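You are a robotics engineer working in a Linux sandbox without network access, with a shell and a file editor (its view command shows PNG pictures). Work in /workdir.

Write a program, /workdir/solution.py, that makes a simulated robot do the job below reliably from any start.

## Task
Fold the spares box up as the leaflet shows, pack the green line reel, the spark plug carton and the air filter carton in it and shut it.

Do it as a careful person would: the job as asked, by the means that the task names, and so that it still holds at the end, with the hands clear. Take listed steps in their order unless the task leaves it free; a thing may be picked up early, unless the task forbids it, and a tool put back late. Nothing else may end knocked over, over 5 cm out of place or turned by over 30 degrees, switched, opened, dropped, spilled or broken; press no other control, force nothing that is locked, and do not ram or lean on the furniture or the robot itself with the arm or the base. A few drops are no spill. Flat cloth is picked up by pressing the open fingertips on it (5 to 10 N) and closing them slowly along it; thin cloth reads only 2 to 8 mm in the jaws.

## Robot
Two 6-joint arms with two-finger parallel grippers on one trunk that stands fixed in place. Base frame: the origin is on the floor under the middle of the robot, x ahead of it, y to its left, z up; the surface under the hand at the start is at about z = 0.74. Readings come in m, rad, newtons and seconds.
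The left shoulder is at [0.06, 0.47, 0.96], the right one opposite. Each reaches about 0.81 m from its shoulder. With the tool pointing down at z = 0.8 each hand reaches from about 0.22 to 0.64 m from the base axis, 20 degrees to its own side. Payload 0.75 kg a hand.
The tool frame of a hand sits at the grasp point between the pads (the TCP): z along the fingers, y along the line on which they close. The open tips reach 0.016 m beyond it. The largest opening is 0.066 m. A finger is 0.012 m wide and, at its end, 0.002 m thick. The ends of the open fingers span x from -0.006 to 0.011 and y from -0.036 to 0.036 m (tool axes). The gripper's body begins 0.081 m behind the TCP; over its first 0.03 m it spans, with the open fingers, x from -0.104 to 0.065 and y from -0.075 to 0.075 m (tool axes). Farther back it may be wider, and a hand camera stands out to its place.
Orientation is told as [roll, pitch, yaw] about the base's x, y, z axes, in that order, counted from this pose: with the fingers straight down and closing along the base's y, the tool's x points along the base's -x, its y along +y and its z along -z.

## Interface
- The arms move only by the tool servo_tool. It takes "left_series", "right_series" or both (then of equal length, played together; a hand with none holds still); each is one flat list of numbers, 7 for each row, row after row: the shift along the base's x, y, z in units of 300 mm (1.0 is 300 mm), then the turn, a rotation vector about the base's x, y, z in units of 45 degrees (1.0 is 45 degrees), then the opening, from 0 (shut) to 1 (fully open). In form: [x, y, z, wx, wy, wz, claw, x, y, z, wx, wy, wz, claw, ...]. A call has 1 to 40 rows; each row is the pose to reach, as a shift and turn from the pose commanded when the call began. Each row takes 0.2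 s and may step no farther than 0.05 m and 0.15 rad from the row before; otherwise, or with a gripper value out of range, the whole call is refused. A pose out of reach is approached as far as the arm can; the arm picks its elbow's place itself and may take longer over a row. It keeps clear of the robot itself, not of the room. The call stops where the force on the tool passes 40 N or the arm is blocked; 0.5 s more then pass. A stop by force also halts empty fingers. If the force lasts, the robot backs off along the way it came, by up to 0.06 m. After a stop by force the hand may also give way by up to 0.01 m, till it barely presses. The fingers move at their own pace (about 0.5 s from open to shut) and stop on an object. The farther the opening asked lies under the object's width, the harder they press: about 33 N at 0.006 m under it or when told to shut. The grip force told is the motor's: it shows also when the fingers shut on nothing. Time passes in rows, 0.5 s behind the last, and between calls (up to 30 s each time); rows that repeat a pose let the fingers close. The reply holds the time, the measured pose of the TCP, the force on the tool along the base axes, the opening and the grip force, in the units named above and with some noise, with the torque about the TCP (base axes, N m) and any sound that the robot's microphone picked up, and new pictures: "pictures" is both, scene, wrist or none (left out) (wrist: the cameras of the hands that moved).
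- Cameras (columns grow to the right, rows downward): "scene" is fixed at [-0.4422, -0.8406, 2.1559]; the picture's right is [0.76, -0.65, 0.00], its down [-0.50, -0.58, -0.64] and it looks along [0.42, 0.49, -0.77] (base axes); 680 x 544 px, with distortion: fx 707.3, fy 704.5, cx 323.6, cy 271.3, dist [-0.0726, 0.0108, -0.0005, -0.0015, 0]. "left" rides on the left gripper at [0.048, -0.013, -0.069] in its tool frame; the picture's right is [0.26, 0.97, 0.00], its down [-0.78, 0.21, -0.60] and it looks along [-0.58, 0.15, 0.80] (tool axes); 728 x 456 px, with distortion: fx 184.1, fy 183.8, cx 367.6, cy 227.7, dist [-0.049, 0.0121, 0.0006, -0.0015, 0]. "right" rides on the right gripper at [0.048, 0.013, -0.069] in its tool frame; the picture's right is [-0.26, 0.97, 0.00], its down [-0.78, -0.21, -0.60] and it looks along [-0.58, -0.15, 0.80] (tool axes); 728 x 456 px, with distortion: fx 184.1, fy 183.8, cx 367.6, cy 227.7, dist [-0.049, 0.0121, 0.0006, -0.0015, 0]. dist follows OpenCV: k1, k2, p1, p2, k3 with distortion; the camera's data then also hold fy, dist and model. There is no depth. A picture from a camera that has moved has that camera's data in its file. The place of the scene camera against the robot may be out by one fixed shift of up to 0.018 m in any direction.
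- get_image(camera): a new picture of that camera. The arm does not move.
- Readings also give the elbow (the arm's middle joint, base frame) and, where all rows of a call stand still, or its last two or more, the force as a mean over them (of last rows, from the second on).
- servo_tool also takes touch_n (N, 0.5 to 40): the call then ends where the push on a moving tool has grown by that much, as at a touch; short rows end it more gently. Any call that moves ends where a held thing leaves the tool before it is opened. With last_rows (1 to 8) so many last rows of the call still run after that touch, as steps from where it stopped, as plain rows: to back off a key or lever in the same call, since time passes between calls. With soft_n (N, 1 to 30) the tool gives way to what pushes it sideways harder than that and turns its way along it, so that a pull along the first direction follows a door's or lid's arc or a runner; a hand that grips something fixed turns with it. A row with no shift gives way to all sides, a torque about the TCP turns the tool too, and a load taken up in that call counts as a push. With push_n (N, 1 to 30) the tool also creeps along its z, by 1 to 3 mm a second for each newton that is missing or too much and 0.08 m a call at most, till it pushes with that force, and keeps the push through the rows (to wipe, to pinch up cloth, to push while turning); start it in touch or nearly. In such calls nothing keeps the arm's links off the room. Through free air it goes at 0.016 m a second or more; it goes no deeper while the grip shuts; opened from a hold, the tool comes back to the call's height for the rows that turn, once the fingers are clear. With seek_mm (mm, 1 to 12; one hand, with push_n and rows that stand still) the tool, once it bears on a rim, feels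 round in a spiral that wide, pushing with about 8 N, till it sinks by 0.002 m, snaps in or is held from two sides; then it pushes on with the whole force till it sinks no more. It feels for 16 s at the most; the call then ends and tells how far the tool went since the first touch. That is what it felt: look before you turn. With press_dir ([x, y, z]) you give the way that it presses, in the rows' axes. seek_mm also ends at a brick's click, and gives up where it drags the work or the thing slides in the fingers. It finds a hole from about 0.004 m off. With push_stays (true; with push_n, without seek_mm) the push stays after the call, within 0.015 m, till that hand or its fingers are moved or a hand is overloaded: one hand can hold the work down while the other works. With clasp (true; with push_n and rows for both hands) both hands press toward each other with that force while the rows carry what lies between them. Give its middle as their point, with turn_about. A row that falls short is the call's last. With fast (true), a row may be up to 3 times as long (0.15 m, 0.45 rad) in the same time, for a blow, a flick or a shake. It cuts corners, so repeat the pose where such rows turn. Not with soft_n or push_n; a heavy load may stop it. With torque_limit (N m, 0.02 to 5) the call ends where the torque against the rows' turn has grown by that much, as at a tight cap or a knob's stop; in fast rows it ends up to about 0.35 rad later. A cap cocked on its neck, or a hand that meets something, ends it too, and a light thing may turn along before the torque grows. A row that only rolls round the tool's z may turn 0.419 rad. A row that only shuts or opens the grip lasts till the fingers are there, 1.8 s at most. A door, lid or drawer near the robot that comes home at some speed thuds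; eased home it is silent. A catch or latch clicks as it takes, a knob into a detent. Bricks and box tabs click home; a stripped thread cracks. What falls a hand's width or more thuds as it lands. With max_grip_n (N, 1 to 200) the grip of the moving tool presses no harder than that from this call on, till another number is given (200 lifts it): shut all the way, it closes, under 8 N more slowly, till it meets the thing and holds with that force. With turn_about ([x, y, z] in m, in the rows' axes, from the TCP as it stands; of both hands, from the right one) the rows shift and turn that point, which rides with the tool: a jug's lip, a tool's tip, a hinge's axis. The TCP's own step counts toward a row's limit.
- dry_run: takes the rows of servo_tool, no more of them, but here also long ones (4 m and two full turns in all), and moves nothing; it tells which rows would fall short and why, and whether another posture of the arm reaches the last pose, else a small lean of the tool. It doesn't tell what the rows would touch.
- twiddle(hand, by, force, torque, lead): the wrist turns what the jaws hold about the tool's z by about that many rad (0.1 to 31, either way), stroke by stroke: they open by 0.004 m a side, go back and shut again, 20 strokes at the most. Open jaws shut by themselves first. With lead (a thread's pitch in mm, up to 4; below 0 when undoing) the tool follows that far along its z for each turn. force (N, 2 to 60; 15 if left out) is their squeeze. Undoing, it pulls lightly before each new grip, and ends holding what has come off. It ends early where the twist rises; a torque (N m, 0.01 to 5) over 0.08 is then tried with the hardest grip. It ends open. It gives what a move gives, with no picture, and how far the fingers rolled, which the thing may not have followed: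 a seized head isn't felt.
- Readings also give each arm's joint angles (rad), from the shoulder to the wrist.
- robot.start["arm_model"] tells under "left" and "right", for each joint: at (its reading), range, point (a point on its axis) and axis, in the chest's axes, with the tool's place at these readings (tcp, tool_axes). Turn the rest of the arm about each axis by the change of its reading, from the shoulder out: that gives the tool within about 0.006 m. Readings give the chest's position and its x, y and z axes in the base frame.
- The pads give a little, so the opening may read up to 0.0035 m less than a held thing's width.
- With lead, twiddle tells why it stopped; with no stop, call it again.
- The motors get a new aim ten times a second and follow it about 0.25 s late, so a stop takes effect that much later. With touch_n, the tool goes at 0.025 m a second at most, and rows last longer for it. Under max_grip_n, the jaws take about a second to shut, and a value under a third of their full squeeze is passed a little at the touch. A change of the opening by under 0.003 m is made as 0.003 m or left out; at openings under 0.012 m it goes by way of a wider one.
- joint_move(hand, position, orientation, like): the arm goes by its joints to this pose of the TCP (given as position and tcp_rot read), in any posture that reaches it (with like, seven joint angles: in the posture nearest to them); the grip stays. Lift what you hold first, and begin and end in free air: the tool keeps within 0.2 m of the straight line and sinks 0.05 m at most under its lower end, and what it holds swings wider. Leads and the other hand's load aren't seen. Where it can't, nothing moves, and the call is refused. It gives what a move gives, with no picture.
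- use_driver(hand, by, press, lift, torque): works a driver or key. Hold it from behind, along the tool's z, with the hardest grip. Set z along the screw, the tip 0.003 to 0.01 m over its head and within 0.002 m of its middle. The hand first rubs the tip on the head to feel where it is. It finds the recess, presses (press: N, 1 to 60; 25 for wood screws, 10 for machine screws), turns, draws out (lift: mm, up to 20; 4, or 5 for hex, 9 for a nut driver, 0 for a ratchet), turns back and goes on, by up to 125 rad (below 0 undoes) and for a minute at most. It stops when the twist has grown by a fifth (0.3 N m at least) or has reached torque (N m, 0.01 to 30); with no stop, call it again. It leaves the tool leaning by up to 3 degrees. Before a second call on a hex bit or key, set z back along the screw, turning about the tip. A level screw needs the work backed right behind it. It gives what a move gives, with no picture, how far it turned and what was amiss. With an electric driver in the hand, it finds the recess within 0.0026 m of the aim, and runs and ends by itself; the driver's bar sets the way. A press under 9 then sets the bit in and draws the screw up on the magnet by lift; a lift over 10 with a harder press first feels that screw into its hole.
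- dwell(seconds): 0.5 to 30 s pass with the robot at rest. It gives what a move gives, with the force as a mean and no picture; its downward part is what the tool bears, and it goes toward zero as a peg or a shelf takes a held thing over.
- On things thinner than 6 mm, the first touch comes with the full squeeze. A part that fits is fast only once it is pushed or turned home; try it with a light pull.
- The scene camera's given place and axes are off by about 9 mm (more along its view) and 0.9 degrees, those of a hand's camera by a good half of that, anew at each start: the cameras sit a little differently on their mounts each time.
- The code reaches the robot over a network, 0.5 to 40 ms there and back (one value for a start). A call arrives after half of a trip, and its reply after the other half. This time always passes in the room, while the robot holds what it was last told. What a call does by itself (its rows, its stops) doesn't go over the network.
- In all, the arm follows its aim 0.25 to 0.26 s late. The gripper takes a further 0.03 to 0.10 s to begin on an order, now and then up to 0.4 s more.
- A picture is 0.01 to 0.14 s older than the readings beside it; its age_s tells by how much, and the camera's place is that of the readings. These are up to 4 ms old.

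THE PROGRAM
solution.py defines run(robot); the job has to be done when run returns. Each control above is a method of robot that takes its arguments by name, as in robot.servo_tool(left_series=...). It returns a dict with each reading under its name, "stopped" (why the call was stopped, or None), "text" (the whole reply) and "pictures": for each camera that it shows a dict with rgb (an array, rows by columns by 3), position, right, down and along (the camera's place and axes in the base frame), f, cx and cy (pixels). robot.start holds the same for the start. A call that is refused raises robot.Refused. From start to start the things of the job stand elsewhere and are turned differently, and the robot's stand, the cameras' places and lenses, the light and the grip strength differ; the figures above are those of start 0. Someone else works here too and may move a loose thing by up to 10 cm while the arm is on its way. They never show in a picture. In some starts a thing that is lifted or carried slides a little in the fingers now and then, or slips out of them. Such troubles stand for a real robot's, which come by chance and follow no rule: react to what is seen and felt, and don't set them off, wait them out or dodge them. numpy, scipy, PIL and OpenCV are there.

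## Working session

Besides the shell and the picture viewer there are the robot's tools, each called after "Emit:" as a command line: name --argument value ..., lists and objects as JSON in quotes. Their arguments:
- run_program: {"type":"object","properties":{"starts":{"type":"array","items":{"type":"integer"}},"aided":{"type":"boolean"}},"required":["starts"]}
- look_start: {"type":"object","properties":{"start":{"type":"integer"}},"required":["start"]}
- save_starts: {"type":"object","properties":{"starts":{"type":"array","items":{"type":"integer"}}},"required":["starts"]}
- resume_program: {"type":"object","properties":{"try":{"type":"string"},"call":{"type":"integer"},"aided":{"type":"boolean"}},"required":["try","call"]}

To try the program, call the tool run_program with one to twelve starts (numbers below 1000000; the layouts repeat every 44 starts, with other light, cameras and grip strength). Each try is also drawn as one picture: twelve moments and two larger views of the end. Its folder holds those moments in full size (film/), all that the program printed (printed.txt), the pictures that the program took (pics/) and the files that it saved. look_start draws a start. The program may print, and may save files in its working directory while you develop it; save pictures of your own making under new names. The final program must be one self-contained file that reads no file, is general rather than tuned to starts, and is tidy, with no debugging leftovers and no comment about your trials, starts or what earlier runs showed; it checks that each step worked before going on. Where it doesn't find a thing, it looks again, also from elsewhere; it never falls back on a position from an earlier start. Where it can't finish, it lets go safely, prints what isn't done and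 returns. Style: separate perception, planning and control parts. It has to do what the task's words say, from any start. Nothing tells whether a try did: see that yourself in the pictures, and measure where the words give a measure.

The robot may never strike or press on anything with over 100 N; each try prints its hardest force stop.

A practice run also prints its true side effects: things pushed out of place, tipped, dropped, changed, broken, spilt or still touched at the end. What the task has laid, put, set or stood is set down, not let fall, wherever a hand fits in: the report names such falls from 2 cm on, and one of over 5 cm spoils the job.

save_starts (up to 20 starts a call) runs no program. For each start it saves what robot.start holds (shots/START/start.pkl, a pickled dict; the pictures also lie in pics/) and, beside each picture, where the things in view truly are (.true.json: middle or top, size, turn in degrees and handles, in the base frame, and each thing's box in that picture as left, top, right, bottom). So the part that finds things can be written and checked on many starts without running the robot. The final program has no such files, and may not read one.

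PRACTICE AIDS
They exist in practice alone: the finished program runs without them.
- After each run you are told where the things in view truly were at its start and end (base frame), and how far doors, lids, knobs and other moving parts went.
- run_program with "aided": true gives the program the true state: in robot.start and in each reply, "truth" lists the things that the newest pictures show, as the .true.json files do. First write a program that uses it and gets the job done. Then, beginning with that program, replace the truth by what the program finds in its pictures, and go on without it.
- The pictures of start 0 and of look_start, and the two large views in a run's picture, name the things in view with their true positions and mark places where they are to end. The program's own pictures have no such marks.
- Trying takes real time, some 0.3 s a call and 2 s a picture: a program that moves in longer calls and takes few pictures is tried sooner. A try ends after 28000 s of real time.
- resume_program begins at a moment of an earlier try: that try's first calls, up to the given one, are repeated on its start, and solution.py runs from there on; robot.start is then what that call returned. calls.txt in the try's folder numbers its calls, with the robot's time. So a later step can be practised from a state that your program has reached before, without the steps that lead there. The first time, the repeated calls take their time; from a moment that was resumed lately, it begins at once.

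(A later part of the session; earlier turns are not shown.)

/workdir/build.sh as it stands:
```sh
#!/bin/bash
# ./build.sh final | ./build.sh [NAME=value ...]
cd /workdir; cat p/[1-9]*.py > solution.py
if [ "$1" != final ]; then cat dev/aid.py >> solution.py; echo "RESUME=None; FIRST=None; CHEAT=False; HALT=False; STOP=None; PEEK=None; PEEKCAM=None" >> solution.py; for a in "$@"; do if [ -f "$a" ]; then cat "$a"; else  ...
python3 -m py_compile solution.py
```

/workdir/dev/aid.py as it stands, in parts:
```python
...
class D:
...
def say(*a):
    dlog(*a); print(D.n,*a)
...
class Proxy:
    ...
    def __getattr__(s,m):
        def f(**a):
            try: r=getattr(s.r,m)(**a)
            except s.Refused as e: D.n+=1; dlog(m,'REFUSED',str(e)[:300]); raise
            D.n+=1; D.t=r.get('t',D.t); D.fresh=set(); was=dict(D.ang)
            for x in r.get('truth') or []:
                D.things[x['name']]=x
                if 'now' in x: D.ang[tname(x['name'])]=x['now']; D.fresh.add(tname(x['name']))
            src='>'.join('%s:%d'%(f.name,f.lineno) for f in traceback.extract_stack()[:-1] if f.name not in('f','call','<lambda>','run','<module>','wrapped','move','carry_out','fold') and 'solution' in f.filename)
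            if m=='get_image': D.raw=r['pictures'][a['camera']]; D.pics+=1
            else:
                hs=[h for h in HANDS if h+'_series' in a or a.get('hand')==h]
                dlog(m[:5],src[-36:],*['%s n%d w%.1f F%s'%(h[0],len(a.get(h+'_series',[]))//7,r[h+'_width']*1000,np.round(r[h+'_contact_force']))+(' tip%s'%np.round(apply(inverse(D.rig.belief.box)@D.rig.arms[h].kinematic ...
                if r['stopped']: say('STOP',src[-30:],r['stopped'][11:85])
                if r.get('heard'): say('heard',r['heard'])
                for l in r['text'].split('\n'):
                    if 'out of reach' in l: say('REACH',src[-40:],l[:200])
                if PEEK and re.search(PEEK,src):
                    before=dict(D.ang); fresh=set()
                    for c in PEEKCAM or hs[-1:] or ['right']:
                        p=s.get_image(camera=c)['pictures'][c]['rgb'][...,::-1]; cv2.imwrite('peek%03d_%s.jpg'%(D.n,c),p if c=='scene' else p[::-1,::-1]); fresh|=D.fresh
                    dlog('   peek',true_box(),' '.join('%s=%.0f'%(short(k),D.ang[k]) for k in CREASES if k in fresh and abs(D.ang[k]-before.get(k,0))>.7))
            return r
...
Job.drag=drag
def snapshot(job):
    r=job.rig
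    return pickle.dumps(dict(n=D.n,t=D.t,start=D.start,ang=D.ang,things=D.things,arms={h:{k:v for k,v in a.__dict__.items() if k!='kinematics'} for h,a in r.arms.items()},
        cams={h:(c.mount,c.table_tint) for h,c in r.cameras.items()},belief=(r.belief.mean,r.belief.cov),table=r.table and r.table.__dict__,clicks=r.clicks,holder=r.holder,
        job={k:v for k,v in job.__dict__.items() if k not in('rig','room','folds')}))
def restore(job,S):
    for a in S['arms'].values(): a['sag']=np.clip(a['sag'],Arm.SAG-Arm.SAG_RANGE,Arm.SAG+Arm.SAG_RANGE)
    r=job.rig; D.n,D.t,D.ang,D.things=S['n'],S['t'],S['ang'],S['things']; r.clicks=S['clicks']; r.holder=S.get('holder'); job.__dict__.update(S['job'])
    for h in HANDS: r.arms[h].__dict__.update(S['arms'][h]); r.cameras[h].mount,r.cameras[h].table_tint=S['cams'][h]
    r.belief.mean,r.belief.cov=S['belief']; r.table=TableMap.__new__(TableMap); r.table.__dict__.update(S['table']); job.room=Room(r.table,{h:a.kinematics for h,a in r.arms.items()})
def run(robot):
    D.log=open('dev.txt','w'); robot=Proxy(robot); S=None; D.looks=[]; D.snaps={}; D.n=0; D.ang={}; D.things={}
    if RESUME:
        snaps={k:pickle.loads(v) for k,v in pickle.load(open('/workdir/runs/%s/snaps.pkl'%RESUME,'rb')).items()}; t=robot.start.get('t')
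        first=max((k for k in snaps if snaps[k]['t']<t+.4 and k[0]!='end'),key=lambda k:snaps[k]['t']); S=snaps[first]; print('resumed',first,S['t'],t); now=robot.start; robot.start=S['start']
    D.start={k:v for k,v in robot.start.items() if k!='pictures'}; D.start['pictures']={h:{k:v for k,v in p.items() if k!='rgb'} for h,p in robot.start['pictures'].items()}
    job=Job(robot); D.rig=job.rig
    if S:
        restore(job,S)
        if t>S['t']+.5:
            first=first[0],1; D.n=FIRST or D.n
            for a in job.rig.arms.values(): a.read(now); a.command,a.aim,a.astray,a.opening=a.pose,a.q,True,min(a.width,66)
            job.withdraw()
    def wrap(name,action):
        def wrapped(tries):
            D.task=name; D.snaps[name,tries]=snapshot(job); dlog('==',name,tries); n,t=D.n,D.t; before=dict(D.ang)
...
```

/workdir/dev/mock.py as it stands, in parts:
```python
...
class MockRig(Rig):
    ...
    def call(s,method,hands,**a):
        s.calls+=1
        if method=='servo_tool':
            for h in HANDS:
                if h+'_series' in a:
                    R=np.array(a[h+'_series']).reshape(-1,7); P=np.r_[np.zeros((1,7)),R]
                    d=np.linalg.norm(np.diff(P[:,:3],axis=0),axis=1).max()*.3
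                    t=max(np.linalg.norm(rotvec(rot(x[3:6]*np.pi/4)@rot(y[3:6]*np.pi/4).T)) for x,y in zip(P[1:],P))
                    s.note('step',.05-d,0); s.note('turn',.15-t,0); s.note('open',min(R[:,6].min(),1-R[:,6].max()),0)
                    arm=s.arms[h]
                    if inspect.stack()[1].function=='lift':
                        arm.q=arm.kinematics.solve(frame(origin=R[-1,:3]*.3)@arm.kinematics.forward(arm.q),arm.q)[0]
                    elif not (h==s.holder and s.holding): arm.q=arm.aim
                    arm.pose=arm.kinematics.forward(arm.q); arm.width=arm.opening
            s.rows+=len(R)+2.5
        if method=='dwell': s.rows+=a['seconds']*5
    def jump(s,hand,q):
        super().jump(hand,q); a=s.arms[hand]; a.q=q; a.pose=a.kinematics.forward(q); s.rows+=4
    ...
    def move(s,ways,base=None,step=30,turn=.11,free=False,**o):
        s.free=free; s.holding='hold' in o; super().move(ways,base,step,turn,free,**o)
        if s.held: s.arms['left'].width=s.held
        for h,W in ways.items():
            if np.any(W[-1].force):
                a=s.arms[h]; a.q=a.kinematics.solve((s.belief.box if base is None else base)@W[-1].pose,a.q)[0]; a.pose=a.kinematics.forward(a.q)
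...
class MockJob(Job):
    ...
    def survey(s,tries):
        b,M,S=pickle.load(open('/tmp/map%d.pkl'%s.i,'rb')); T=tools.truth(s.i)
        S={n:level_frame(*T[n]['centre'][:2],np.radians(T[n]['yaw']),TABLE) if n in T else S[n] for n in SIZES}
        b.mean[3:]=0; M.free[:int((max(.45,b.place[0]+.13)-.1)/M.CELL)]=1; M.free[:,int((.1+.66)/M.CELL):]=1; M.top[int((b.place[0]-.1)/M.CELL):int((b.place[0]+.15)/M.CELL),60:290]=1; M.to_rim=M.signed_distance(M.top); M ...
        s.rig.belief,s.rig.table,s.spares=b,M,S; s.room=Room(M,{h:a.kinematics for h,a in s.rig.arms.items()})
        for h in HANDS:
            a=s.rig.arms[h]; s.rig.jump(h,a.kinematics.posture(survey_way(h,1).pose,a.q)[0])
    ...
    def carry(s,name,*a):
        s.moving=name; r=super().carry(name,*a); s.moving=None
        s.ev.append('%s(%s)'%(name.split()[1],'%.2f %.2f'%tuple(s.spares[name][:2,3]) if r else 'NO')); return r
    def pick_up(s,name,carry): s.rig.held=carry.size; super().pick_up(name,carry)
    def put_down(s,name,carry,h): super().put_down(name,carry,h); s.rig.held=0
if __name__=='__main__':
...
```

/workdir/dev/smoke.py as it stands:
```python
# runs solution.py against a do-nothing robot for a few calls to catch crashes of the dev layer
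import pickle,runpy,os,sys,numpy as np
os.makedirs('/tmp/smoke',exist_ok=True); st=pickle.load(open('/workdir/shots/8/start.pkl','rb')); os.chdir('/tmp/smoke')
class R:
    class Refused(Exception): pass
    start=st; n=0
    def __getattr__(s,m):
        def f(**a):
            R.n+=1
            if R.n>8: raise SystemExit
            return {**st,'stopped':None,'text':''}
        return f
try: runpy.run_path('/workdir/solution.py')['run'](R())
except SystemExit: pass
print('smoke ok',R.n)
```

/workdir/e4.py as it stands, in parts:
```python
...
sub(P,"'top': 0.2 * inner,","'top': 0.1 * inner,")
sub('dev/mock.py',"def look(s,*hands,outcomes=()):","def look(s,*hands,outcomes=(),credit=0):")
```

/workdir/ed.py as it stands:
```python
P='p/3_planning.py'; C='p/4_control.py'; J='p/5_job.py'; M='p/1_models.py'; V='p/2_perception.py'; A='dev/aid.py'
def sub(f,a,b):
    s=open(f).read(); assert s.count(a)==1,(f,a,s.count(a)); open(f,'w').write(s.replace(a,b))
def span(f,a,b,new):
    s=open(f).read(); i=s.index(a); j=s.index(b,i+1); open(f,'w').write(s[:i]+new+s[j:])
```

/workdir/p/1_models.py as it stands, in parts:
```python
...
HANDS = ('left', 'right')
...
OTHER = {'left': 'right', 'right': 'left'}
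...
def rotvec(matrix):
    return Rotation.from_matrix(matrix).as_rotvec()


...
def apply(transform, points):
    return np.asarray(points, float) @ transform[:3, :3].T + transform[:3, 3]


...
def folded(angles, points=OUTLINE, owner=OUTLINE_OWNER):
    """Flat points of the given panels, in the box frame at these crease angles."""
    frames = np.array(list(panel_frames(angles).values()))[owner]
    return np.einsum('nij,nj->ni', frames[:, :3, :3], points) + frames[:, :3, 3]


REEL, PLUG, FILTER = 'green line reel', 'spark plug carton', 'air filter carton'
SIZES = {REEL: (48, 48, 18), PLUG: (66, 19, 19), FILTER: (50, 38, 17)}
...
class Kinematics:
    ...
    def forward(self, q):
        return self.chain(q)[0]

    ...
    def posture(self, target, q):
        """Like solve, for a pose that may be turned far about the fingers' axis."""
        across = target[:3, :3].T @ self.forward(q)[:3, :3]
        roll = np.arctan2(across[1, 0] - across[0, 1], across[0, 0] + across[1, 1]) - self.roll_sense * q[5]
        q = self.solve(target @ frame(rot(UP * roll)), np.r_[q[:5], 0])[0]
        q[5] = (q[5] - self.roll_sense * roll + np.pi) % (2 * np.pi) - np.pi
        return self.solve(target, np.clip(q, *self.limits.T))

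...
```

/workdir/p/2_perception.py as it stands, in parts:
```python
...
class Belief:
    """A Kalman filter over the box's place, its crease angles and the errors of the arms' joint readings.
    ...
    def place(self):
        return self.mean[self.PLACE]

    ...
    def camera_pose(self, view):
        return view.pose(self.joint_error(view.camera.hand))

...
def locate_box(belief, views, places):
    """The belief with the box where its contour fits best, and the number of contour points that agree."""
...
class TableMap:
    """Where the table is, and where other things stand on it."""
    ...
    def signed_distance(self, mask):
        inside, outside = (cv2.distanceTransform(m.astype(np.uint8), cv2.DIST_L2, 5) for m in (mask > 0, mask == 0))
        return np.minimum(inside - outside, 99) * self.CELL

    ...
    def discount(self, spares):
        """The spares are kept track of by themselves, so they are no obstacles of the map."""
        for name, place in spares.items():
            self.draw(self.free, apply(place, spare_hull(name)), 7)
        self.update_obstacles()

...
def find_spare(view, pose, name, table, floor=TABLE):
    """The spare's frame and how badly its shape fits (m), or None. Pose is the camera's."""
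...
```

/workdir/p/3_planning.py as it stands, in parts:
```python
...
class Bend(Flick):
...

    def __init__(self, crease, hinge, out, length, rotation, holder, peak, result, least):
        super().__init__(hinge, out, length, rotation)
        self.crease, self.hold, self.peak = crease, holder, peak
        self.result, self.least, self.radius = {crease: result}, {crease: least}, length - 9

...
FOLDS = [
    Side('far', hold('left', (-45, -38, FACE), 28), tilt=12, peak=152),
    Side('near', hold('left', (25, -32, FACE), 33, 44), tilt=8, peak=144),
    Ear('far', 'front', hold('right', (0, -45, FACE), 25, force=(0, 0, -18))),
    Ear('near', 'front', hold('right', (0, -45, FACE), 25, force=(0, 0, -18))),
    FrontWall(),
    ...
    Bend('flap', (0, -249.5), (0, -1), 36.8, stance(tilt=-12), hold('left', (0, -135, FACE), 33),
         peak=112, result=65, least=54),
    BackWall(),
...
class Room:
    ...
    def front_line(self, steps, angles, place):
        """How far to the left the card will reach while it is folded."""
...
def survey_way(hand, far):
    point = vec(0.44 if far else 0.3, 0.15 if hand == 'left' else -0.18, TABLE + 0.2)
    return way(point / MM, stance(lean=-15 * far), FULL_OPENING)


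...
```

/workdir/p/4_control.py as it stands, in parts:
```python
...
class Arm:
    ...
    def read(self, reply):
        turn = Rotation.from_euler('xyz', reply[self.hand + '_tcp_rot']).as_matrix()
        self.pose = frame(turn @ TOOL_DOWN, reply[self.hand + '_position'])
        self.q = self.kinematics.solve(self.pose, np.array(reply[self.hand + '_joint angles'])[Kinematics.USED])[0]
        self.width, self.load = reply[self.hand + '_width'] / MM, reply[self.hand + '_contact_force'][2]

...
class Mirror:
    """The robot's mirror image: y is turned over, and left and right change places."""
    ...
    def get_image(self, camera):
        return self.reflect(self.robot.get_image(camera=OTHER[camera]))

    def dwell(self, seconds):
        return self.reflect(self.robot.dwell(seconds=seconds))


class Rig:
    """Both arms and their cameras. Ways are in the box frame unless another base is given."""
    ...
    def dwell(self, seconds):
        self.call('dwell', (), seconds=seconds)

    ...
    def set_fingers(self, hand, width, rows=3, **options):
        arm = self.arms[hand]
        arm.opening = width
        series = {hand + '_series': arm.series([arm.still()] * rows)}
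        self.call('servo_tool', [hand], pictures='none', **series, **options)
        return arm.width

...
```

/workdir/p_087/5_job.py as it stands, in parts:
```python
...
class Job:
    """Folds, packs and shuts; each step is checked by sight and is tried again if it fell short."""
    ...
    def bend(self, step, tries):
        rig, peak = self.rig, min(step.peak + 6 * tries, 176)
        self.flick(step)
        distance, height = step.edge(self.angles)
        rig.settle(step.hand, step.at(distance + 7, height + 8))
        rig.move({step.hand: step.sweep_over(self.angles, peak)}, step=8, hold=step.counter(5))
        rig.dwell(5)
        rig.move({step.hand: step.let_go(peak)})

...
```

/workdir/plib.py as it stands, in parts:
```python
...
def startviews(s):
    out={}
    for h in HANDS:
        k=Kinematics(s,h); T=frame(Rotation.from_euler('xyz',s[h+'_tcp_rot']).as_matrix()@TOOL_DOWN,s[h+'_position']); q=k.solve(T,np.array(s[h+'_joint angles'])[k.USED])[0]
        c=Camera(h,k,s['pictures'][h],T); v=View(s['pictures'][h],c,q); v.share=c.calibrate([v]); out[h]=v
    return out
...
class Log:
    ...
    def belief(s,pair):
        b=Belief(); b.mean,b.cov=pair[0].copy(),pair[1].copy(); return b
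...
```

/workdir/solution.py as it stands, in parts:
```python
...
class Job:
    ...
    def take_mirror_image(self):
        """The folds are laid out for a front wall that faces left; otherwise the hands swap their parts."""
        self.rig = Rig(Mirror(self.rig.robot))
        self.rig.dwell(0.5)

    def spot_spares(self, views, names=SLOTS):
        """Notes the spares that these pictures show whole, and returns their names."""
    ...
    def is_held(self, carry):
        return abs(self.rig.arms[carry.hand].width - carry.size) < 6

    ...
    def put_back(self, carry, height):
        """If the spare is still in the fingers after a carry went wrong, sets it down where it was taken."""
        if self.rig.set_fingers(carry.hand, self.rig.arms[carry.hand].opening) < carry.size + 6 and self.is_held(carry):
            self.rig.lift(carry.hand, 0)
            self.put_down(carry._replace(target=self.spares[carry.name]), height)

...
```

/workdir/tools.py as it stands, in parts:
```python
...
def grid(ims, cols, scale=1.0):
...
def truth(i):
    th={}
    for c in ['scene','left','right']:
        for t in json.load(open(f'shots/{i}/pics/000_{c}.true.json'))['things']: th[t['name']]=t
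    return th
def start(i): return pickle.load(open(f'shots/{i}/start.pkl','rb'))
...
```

```bash
cd /workdir; python3 - <<'E'
from ed import *
sub(A,"if m=='get_image': D.raw=r['pictures'][a['camera']]; D.pics+=1","if m=='get_image': D.raw=r['pictures'].get(a['camera']); D.pics+=1")
sub(A,"def snapshot(job):",'''_reflect=Mirror.reflect
def reflect(s,reply):
    r=_reflect(s,reply); r['truth']=[]
    if 'scene' in reply.get('pictures',{}): r['pictures']['scene']=reply['pictures']['scene']
    for x in reply.get('truth') or []:
        x=dict(x); x['name']=re.sub('left|right',lambda m:OTHER[m[0]],x['name'])
        if 'centre' in x: x['centre']=list(x['centre']*s.POINT)
        if 'yaw' in x: x['yaw']=(360-x['yaw'])%360-180 if x['name']=='spares box' else -x['yaw']
        r['truth'].append(x)
    return r
Mirror.reflect=reflect
Mirror.get_image=lambda s,camera: s.reflect(s.robot.get_image(camera=OTHER.get(camera,camera)))
def keep_start(robot):
    D.start={k:v for k,v in robot.start.items() if k!='pictures'}; D.start['pictures']={h:{k:v for k,v in p.items() if k!='rgb'} for h,p in robot.start['pictures'].items()}
def take_mirror_image(s):
    say('MIRROR'); D.mirror=True; D.ang={}; D.things={}; D.looks=[]; robot=Proxy(Mirror(s.rig.robot.r)); keep_start(robot); D.rig=s.rig=Rig(robot); s.rig.dwell(0.5)
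Job.take_mirror_image=take_mirror_image
def snapshot(job):''')
sub(A,"dict(n=D.n,t=D.t,start=D.start,","dict(n=D.n,t=D.t,start=D.start,mirror=D.mirror,")
sub(A,"D.n=0; D.ang={}; D.things={}\n","D.n=0; D.ang={}; D.things={}; D.mirror=False; D.pics=0\n")
sub(A,"print('resumed',first,S['t'],t); now=robot.start; robot.start=S['start']\n","""print('resumed',first,S['t'],t)
        if S.get('mirror'): m=Mirror.__new__(Mirror); m.robot,m.Refused=robot.r,robot.Refused; m.start=m.reflect(robot.start); robot=Proxy(m); D.mirror=True
        now=robot.start; robot.start=S['start']
""")
sub(A,"""    D.start={k:v for k,v in robot.start.items() if k!='pictures'}; D.start['pictures']={h:{k:v for k,v in p.items() if k!='rgb'} for h,p in robot.start['pictures'].items()}
    job=Job(robot)""","""    keep_start(robot); job=Job(robot)""")
sub(A,"r.holder=S.get('holder');","r.holder=S.get('holder'); job.line=0;")
E
cat > t18.py <<'E'
exec(open('plib.py').read())
class R0:
    Refused=Exception
    def __init__(s,i): s.start=tools.start(i)
def start_of(i): return Mirror(R0(i)).start if i%44 in(26,33) else tools.start(i)
def truth_of(i):
    T=tools.truth(i)
    if i%44 in(26,33):
        for n,x in T.items():
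            if 'centre' in x: x['centre'][1]*=-1
            if 'yaw' in x: x['yaw']=180-x['yaw'] if n=='spares box' else -x['yaw']
    return T
if __name__=='__main__':
  for i in map(int,sys.argv[1:]):
    s=start_of(i); V=startviews(s); b=Belief(); t=time.time(); vs=[V['right'],V['left']]
    b,n=locate_box(b,vs,grid(np.arange(.26,.58,.015),np.arange(-.375,.38,.015),np.radians(np.arange(-180,180,7.5)))); T=truth_of(i)
    B=T['spares box']; e=np.r_[(b.place[:2]-B['centre'][:2])*1000,(np.degrees(b.place[2])-B['yaw']+360)%360-180]
    M=TableMap(b,vs); o=[]; S={}
    for name in SIZES:
        r=min(filter(None,[find_spare(v,b.camera_pose(v),name,M) for v in vs]),key=lambda r:r[1],default=None)
        if r is None or name not in T: o.append('-'); continue
        S[name]=r[0]; o.append('%s %.0f (%.1f)'%(np.round((r[0][:2,3]-T[name]['centre'][:2])*1000),0 if name==REEL else (np.degrees(rotvec(r[0][:3,:3])[2])-T[name]['yaw']+90)%180-90,r[1]*1000))
    M.discount(S); pickle.dump((b,M,S),open('/tmp/map%d.pkl'%i,'wb'))
    print(i,np.round(e),n,'%.2f %.2f'%(V['left'].share,V['right'].share),' | '.join(o),'%.0fs'%(time.time()-t))
E
python3 t18.py 26 33 8; python3 -c "
import tools
for i in (26,33):
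    print(i,{n:(x.get('centre'),x.get('yaw'),x.get('size')) for n,x in tools.truth(i).items() if 'now' not in x})
s=tools.start(26); print({k:type(v) for k,v in s.items()}); print({k:type(v) for k,v in s['pictures']['left'].items()}); print(s['arm_model'])"
```

```text
26 [  2. -11.   2.] 440 1.00 1.00 [ 12. -13.] 0 (1.4) | [ 14. -13.] 1 (0.6) | [14. -9.] 1 (0.8) 3s
33 [ 1.  1. -1.] 411 0.96 1.00 [-3.  2.] 0 (2.4) | [-1.  2.] -2 (0.9) | [2. 0.] -2 (1.1) 3s
8 [12.  3. -0.] 335 1.00 1.00 [15.  4.] 0 (1.6) | [12.  2.] 1 (1.0) | [16.  4.] 2 (1.0) 3s
26 {'spares box': ([0.392, -0.188, 0.741], -2.0, [0.163, 0.143, 0.003]), 'green line reel': ([0.309, 0.161, 0.749], -78.0, [0.048, 0.048, 0.018]), 'spares box inside': (None, -2.0, [0.136, 0.106]), 'spark plug carton': ([0.383, 0.154, 0.749], -74.0, [0.066, 0.019, 0.019]), 'air filter carton': ([0.451, 0.156, 0.748], -107.0, [0.05, 0.038, 0.017])}
33 {'spares box': ([0.393, -0.284, 0.741], 14.0, [0.163, 0.143, 0.003]), 'green line reel': ([0.267, 0.036, 0.749], -74.0, [0.048, 0.048, 0.018]), 'spares box inside': (None, 14.0, [0.136, 0.106]), 'spark plug carton': ([0.351, 0.077, 0.749], -78.0, [0.066, 0.019, 0.019]), 'air filter carton': ([0.489, 0.052, 0.748], -112.0, [0.05, 0.038, 0.017])}
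{'stopped': <class 'NoneType'>, 'text': <class 'str'>, 't': <class 'float'>, 'left_position': <class 'list'>, 'left_tcp_rot': <class 'list'>, 'left_contact_force': <class 'list'>, 'left_ft_torque': <class 'list'>, 'left_width': <class 'float'>, 'left_grasp_force': <class 'float'>, 'left_joint angles': <class 'list'>, 'left_elbow': <class 'list'>, 'right_position': <class 'list'>, 'right_tcp_rot': <class 'list'>, 'right_contact_force': <class 'list'>, 'right_ft_torque': <class 'list'>, 'right_width': <class 'float'>, 'right_grasp_force': <class 'float'>, 'right_joint angles': <class 'list'>, 'right_elbow': <class 'list'>, 'chest position': <class 'list'>, 'chest axes': <class 'list'>, 'pictures': <class 'dict'>, 'arm_model': <class 'dict'>}
{'position': <class 'numpy.ndarray'>, 'right': <class 'numpy.ndarray'>, 'down': <class 'numpy.ndarray'>, 'along': <class 'numpy.ndarray'>, 'f': <class 'float'>, 'cx': <class 'float'>, 'cy': <class 'float'>, 'fy': <class 'float'>, 'dist': <class 'numpy.ndarray'>, 'model': <class 'str'>, 'age_s': <class 'float'>, 'rgb': <class 'numpy.ndarray'>}
{'left': {'at': [0.92485, 0.39026, 0.0, 1.23866, 0.00052, 1.53624, 0.92171], 'range': [[-3.05433, 3.05433], [-1.81514, 1.22173], [0.0, 0.0], [0.03491, 3.10669], [-3.05433, 3.05433], [-1.8326, 2.19911], [-3.05433, 3.05433]], 'point': [[0.06, 0.47, -0.048], [0.06, 0.47, 0.0], [0.06, 0.47, 0.0], [0.1619, 0.3349, 0.2548], [0.2821, 0.1755, 0.2432], [0.3422, 0.0957, 0.2374], [0.3406, 0.0977, 0.1326]], 'axis': [[0.0, 0.0, -1.0], [0.7985, 0.602, 0.0], [0.0, 0.0, 0.0], [0.7985, 0.602, 0.0], [-0.601, 0.7971, 0.0581], [0.7985, 0.602, -0.0006], [0.0147, -0.0185, 0.9997]], 'slides': [False, False, False, False, False, False, False], 'tcp': [0.3393, 0.0994, 0.0377], 'tool_axes': [[-0.9999, 0.0022, 0.0139], [0.0025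, 0.9998, 0.0184], [-0.0139, 0.0185, -0.9997]]}, 'right': {'at': [0.9067, 0.29095, 0.0, 1.31755, 0.00052, 1.55701, 0.90076], 'range': [[-3.05433, 3.05433], [-1.81514, 1.22173], [0.0, 0.0], [0.03491, 3.10669], [-3.05433, 3.05433], [-1.8326, 2.19911], [-3.05433, 3.05433]], 'point': [[0.06, -0.47, -0.048], [0.06, -0.47, 0.0], [0.06, -0.47, 0.0], [0.1482, -0.3573, 0.2703], [0.2714, -0.1999, 0.2628], [0.333, -0.1213, 0.259], [0.3314, -0.1232, 0.1543]], 'axis': [[0.0, 0.0, 1.0], [-0.7875, 0.6164, 0.0], [0.0, 0.0, 0.0], [-0.7875, 0.6164, 0.0], [0.6159, 0.7869, -0.0376], [-0.7874, 0.6164, 0.0004], [-0.015, -0.0185, -0.9997]], 'slides': [False, False, False, False, False, False, False], 'tcp': [0.33, -0.1249, 0.0593], 'tool_axes': [[-0.9999, -0.005, 0.0143], [-0.0052, 0.9998, -0.0184], [-0.0142, -0.0185, -0.9997]]}}
```

```bash
cd /workdir; python3 - <<'E'
from ed import *
K='dev/mock.py'
sub(K,"exec(open('plib.py').read())\nimport inspect","exec(open('t18.py').read().split('if __name__')[0])\nimport inspect")
sub(K,"s.start=tools.start(i)","s.start=start_of(i)")
sub(K,"T=tools.truth(s.i)","T=truth_of(s.i)")
sub(K,"b.mean[3:]=0; M.free[:int((max(.45,b.place[0]+.13)-.1)/M.CELL)]=1; M.free[:,int((.1+.66)/M.CELL):]=1; M.top[int((b.place[0]-.1)/M.CELL):int((b.place[0]+.15)/M.CELL),60:290]=1; M.to_rim=M.signed_distance(M.top); M.discount(S)",
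 "b.mean[3:]=0; M.free[:int((max(.45,b.place[0]+.13)-.1)/M.CELL)]=1\n        if s.i not in(26,33): M.free[:,int((.1+.66)/M.CELL):]=1; M.top[int((b.place[0]-.1)/M.CELL):int((b.place[0]+.15)/M.CELL),60:290]=1\n        M.to_rim=M.signed_distance(M.top); M.discount(S)")
sub(K,"        for h in HANDS:\n            a=s.rig.arms[h]; s.rig.jump(h,a.kinematics.posture(survey_way(h,1).pose,a.q)[0])","        for h in HANDS:\n            a=s.rig.arms[h]; s.rig.jump(h,a.kinematics.posture(survey_way(h,1).pose,a.q)[0])\n        s.set_line(); s.ev.append('line %.2f'%s.line)\n    def set_line(s): s.line=s.room.front_line(FOLDS,s.angles,s.rig.belief.place)+.07")
sub(K,"if s.held: s.arms['left'].width=s.held","if s.held: s.arms[s.held_by].width=s.held")
sub(K,"    def pick_up(s,name,carry): s.rig.held=carry.size; super().pick_up(name,carry)\n    def put_down(s,name,carry,h): super().put_down(name,carry,h); s.rig.held=0","    def pick_up(s,carry): s.rig.held=carry.size; s.rig.held_by=carry.hand; super().pick_up(carry)\n    def put_down(s,carry,h): super().put_down(carry,h); s.rig.held=0")
E
python3 dev/mock.py 26 33 8 2>&1 | cut -c1-420
python3 - <<'E'
exec(open('/workdir/plib.py').read())
ims=[]
for i in (26,33):
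    ims.append(cv2.imread(f'/workdir/shots/{i}/pics/000_scene.png'))
for i in (26,33):
    b,M,S=pickle.load(open('/tmp/map%d.pkl'%i,'rb'))
    im=np.dstack([M.top*100,M.free*200,(M.to_obstacle<0)*255]).astype(np.uint8)
    for p in apply(b.box,folded(b.angles)): c=((p[:2]-M.CORNER)/M.CELL).astype(int); im[c[0],c[1]]=255
    ims.append(cv2.resize(im[::-1,::-1],None,fx=2,fy=2,interpolation=0))
cv2.imwrite('/workdir/v/a.png',tools.grid(ims,2))
E
```

```text
  TROUBLE folding the front the inner wall slipped out ['fold:86', 'fold:258', 'roll_front:334', 'crease_front:326']
26 cpu 18 sim 407 s pics 52 calls 199 line 0.42 line(0.38 0.43) plug(NO) plug(0.26 -0.11) plug(0.29 0.43) filter(NO) filter(0.26 -0.11) filter(0.38 0.52) drag(far side 0.390 -0.060 0) drag(far front ear 0.345 0.010 6)
  TROUBLE folding the front the inner wall slipped out ['fold:86', 'fold:258', 'roll_front:334', 'crease_front:326']
33 cpu 17 sim 375 s pics 44 calls 175 line 0.53 line(0.38 0.55) plug(0.29 0.55) filter(0.47 0.55) drag(far side 0.395 -0.010 -8) drag(far front ear 0.345 0.010 6)
  TROUBLE folding the front the inner wall slipped out ['fold:86', 'fold:258', 'roll_front:334', 'crease_front:326']
8 cpu 16 sim 330 s pics 44 calls 167 line 0.24 line(0.38 0.25) plug(0.47 0.25) filter(0.38 0.34) drag(far side 0.400 -0.040 -6) drag(far front ear 0.365 -0.000 0)
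```

View /workdir/v/a.png

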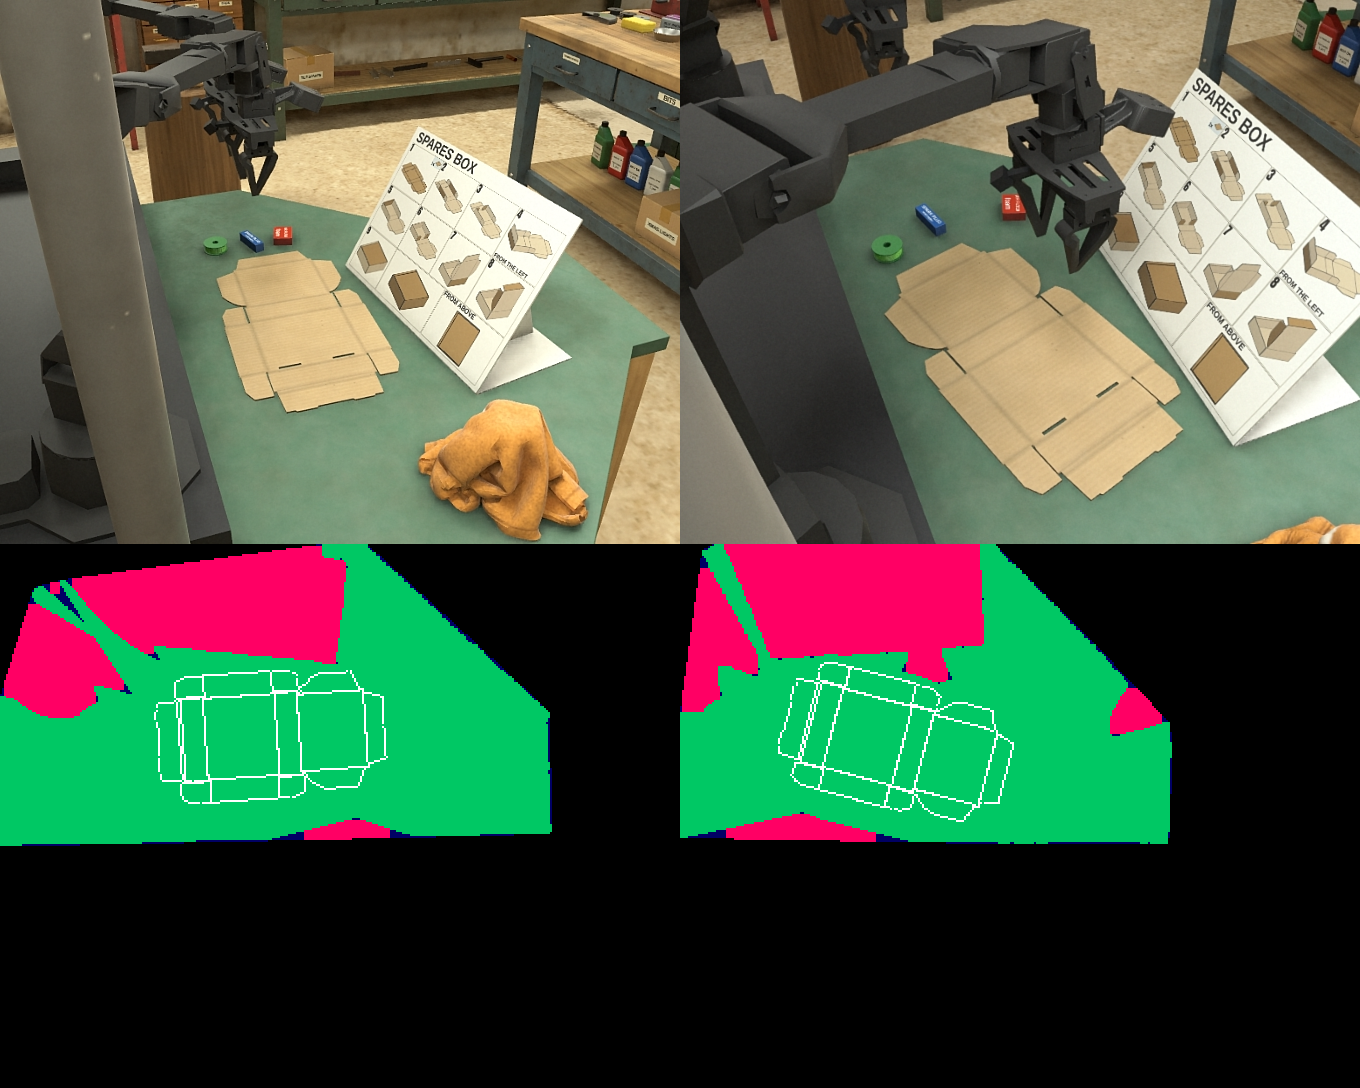

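```bash
cd /workdir; python3 - <<'E'
from ed import *
K='dev/mock.py'
sub(K,"arm.pose=arm.kinematics.forward(arm.q); arm.width=arm.opening","arm.pose=arm.kinematics.forward(arm.q); arm.width=arm.opening or max(min(arm.width,3),1)")
sub(K,"M.free[:int((max(.45,b.place[0]+.13)-.1)/M.CELL)]=1\n","M.free[:int((max(.45,b.place[0]+.13)-.1)/M.CELL),:int((.45+.66)/M.CELL)]=1\n")
E
(python3 t18.py $(seq 0 21) > /tmp/a1.txt &  python3 t18.py $(seq 22 43) > /tmp/a2.txt; wait); cat /tmp/a1.txt /tmp/a2.txt | awk '{print $1,$2,$3,$4,$5,$6,$7,$8}' | tr '\n' ';' | cut -c1-2500; echo
(python3 dev/mock.py 26 0 4 10 11 14 > /tmp/m1.txt 2>&1 & python3 dev/mock.py 33 29 41 15 17 23 > /tmp/m2.txt 2>&1; wait); cat /tmp/m1.txt /tmp/m2.txt | cut -c1-330
```

```text
0 [7. 3. 2.] 361 1.00 1.00 -;1 [ 3. -5. 2.] 320 1.00 1.00;2 [-1. -3. -3.] 404 1.00 0.94 [18.;3 [2. 1. 1.] 389 0.98 0.94 [-5.;4 [ 0. 4. -2.] 409 0.96 0.96;5 [ 5. 5. -0.] 426 0.98 0.98;6 [ 4. -10. 1.] 329 0.96 0.92;7 [ 6. 5. -0.] 332 0.90 1.00;8 [12. 3. -0.] 335 1.00 1.00 [15.;9 [1. 2. 0.] 339 1.00 0.94 [-2.;10 [-0. 8. 0.] 419 0.96 1.00 [-5.;11 [-3. 1. -1.] 438 0.98 1.00 [-2.;12 [ 1. -5. 1.] 380 1.00 0.98;13 [0. 4. 0.] 372 0.90 1.00 -;14 [-4. 3. -2.] 220 1.00 1.00 [4.;15 [4. 6. 2.] 323 0.96 1.00 [-4.;16 [ 9. 3. -1.] 424 0.96 0.98;17 [ 5. 2. -0.] 341 1.00 0.98;18 [-4. -4. -1.] 460 1.00 1.00 [;19 [-3. 6. -0.] 380 0.96 0.98 -;20 [6. 4. 0.] 438 1.00 0.98 [3.;21 [ 7. 13. 2.] 378 0.98 0.96;22 [ 3. -1. 0.] 374 1.00 0.96;23 [8. 5. 2.] 415 1.00 0.98 [-1.;24 [-3. -1. -0.] 367 1.00 1.00 [-1.;25 [10. 6. 1.] 454 1.00 1.00 [;26 [ 2. -11. 2.] 440 1.00 1.00;27 [ 9. -3. 0.] 427 0.96 1.00;28 [-2. -1. -2.] 369 1.00 1.00 -;29 [-2. 1. -1.] 421 0.96 0.96 [2.;30 [10. 5. 1.] 393 1.00 0.98 -;31 [-2. 4. -0.] 384 0.98 1.00 [-1.;32 [ 7. -8. 2.] 427 1.00 1.00;33 [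 1. 1. -1.] 411 0.96 1.00;34 [ 3. 7. -1.] 374 0.98 0.96;35 [ 4. -3. -1.] 411 0.94 0.98;36 [-1. 1. -1.] 383 0.98 1.00 [;37 [ 6. -2. 2.] 423 0.94 1.00;38 [ 1. -0. 0.] 345 0.98 1.00;39 [ 3. -2. -1.] 401 0.96 1.00;40 [ 2. 0. -2.] 387 0.92 0.94;41 [-9. 5. -1.] 323 1.00 0.88 -;42 [ 1. -8. -2.] 471 0.96 0.94;43 [-1. 16. -1.] 335 0.98 0.88 [11.;

26 cpu 27 sim 893 s pics 106 calls 413 line 0.42 line(0.38 0.43) plug(NO) plug(0.26 -0.11) plug(0.29 0.43) filter(NO) filter(0.26 -0.11) filter(0.38 0.52) drag(far side 0.390 -0.060 0) drag(far front ear 0.345 0.010 6) line(0.32 -0.02) plug(0.38 0.01) filter(0.31 0.03)
0 cpu 28 sim 828 s pics 102 calls 394 line 0.29 line(0.38 0.31) plug(0.29 0.31) filter(0.38 0.40) drag(far side 0.340 -0.100 -4) drag(near side 0.375 0.050 6) drag(far back ear 0.325 -0.000 12) line(0.30 -0.03) plug(0.36 0.00) filter(0.29 0.02)
4 cpu 27 sim 838 s pics 106 calls 403 line 0.25 line(0.38 0.27) plug(0.38 0.36) filter(0.47 0.26) drag(far side 0.325 -0.100 0) drag(near side 0.380 -0.080 0) drag(far front ear 0.350 0.010 -2) drag(near wing 0.335 0.030 14) line(0.31 -0.00) plug(0.37 0.03) filter(0.30 0.05)
10 cpu 27 sim 848 s pics 106 calls 404 line 0.24 line(0.38 0.25) plug(0.29 0.25) filter(0.38 0.34) drag(far side 0.320 -0.100 8) drag(near side 0.370 -0.100 0) drag(far front ear 0.345 -0.000 0) drag(near wing 0.325 0.010 14) line(0.30 -0.02) plug(0.36 0.01) filter(0.29 0.03)
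11 cpu 26 sim 818 s pics 102 calls 393 line 0.30 line(0.38 0.31) plug(0.38 0.40) filter(0.47 0.31) drag(near side 0.375 0.060 0) drag(far back ear 0.355 0.020 -6) drag(near wing 0.350 0.030 8) line(0.32 -0.00) plug(0.39 0.03) filter(0.32 0.05)
14 cpu 30 sim 868 s pics 110 calls 426 line 0.29 line(0.38 0.30) plug(0.47 0.30) filter(0.56 0.30) drag(far side 0.420 -0.070 -4) drag(near side 0.435 0.040 12) drag(far back ear 0.400 -0.070 4) drag(far wing 0.425 0.070 -2) drag(back 0.395 -0.000 2) line(0.37 -0.03) plug(0.43 -0.00) filter(0.36 0.02)
33 cpu 26 sim 865 s pics 98 calls 390 line 0.53 line(0.38 0.55) plug(0.29 0.55) filter(0.45 0.55) drag(far side 0.395 -0.010 -8) drag(far front ear 0.345 0.010 6) line(0.32 -0.02) plug(0.38 0.01) filter(0.31 0.03)
29 cpu 28 sim 828 s pics 102 calls 393 line 0.26 line(0.38 0.27) plug(0.29 0.27) filter(0.47 0.27) drag(far side 0.335 -0.100 0) drag(near side 0.385 0.020 0) drag(far back ear 0.325 -0.000 14) line(0.30 -0.03) plug(0.36 0.00) filter(0.29 0.02)
41 cpu 26 sim 825 s pics 102 calls 399 line 0.32 line(0.38 0.33) plug(0.29 0.33) filter(0.47 0.33) drag(near side 0.395 0.070 -14) drag(front 0.335 0.030 -2) drag(near wing 0.355 0.040 6) line(0.33 0.01) plug(0.39 0.04) filter(0.32 0.06)
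    folding the near side        right roll           -4.3 flick:271
    folding the near side        right roll           -4.3 flick:278
    folding the near side        right roll           -4.3 flick:281
    folding the near side        right roll           -4.3 flick:283
    folding the near side        right roll           -4.3 flick:286
    folding the near side        right roll           -4.3 flick:287
    folding the near side        right roll           -4.3 flick:289
    folding the near side        right roll           -4.3 bend:295
    folding the near side        right roll           -4.3 bend:296
15 cpu 28 sim 863 s pics 110 calls 423 line 0.28 line(0.38 0.29) plug(0.47 0.29) filter(0.41 0.37) drag(far side 0.420 -0.080 -2) drag(near side 0.430 0.030 14) drag(far back ear 0.400 -0.080 8) drag(far wing 0.435 0.080 -6) drag(back 0.395 -0.000 4) line(0.37 -0.03) plug(0.43 -0.00) filter(0.36 0.02)
17 cpu 31 sim 882 s pics 114 calls 435 line 0.32 line(0.53 0.34) plug(0.53 0.43) filter(0.50 0.38) drag(far side 0.420 -0.080 -2) drag(near side 0.440 0.080 6) drag(front 0.400 0.030 6) drag(far back ear 0.405 -0.070 4) drag(far wing 0.420 0.060 0) drag(back 0.400 -0.000 2) line(0.37 -0.03) plug(0.44 -0.00) filter(0.37 0.02)
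23 cpu 30 sim 866 s pics 110 calls 424 line 0.28 line(0.38 0.30) plug(0.47 0.30) filter(0.56 0.30) drag(far side 0.425 -0.080 -2) drag(near side 0.425 0.040 8) drag(far back ear 0.405 -0.080 8) drag(far wing 0.420 0.060 0) drag(back 0.400 -0.000 4) line(0.37 -0.03) plug(0.44 -0.00) filter(0.37 0.02)
```

```bash
cd /workdir; python3 - <<'E'
from ed import *
sub(P,"""    def __init__(self, crease, hinge, out, length, rotation, holder, peak, result, least):
        super().__init__(hinge, out, length, rotation)
        self.crease, self.hold, self.peak = crease, holder, peak
""","""    def __init__(self, crease, hinge, out, length, rotation, holder, peak, result, least, farther=6):
        super().__init__(hinge, out, length, rotation)
        self.crease, self.hold, self.peak, self.farther = crease, holder, peak, farther
""")
sub(P,"peak=112, result=65, least=54),","peak=112, result=65, least=54, farther=0),")
sub(J,"min(step.peak + 6 * tries, 176)","min(step.peak + step.farther * tries, 176)")
sub(J,"""        if self.rig.set_fingers(carry.hand, self.rig.arms[carry.hand].opening) < carry.size + 6 and self.is_held(carry):
""","""        self.rig.dwell(0.5)
        if self.is_held(carry):
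""")
E
./build.sh && python3 dev/smoke.py; cp -r p p_088
```

```text
8 finding the bo@0 0s  
8 END t=0 pics=2
smoke ok 9
```

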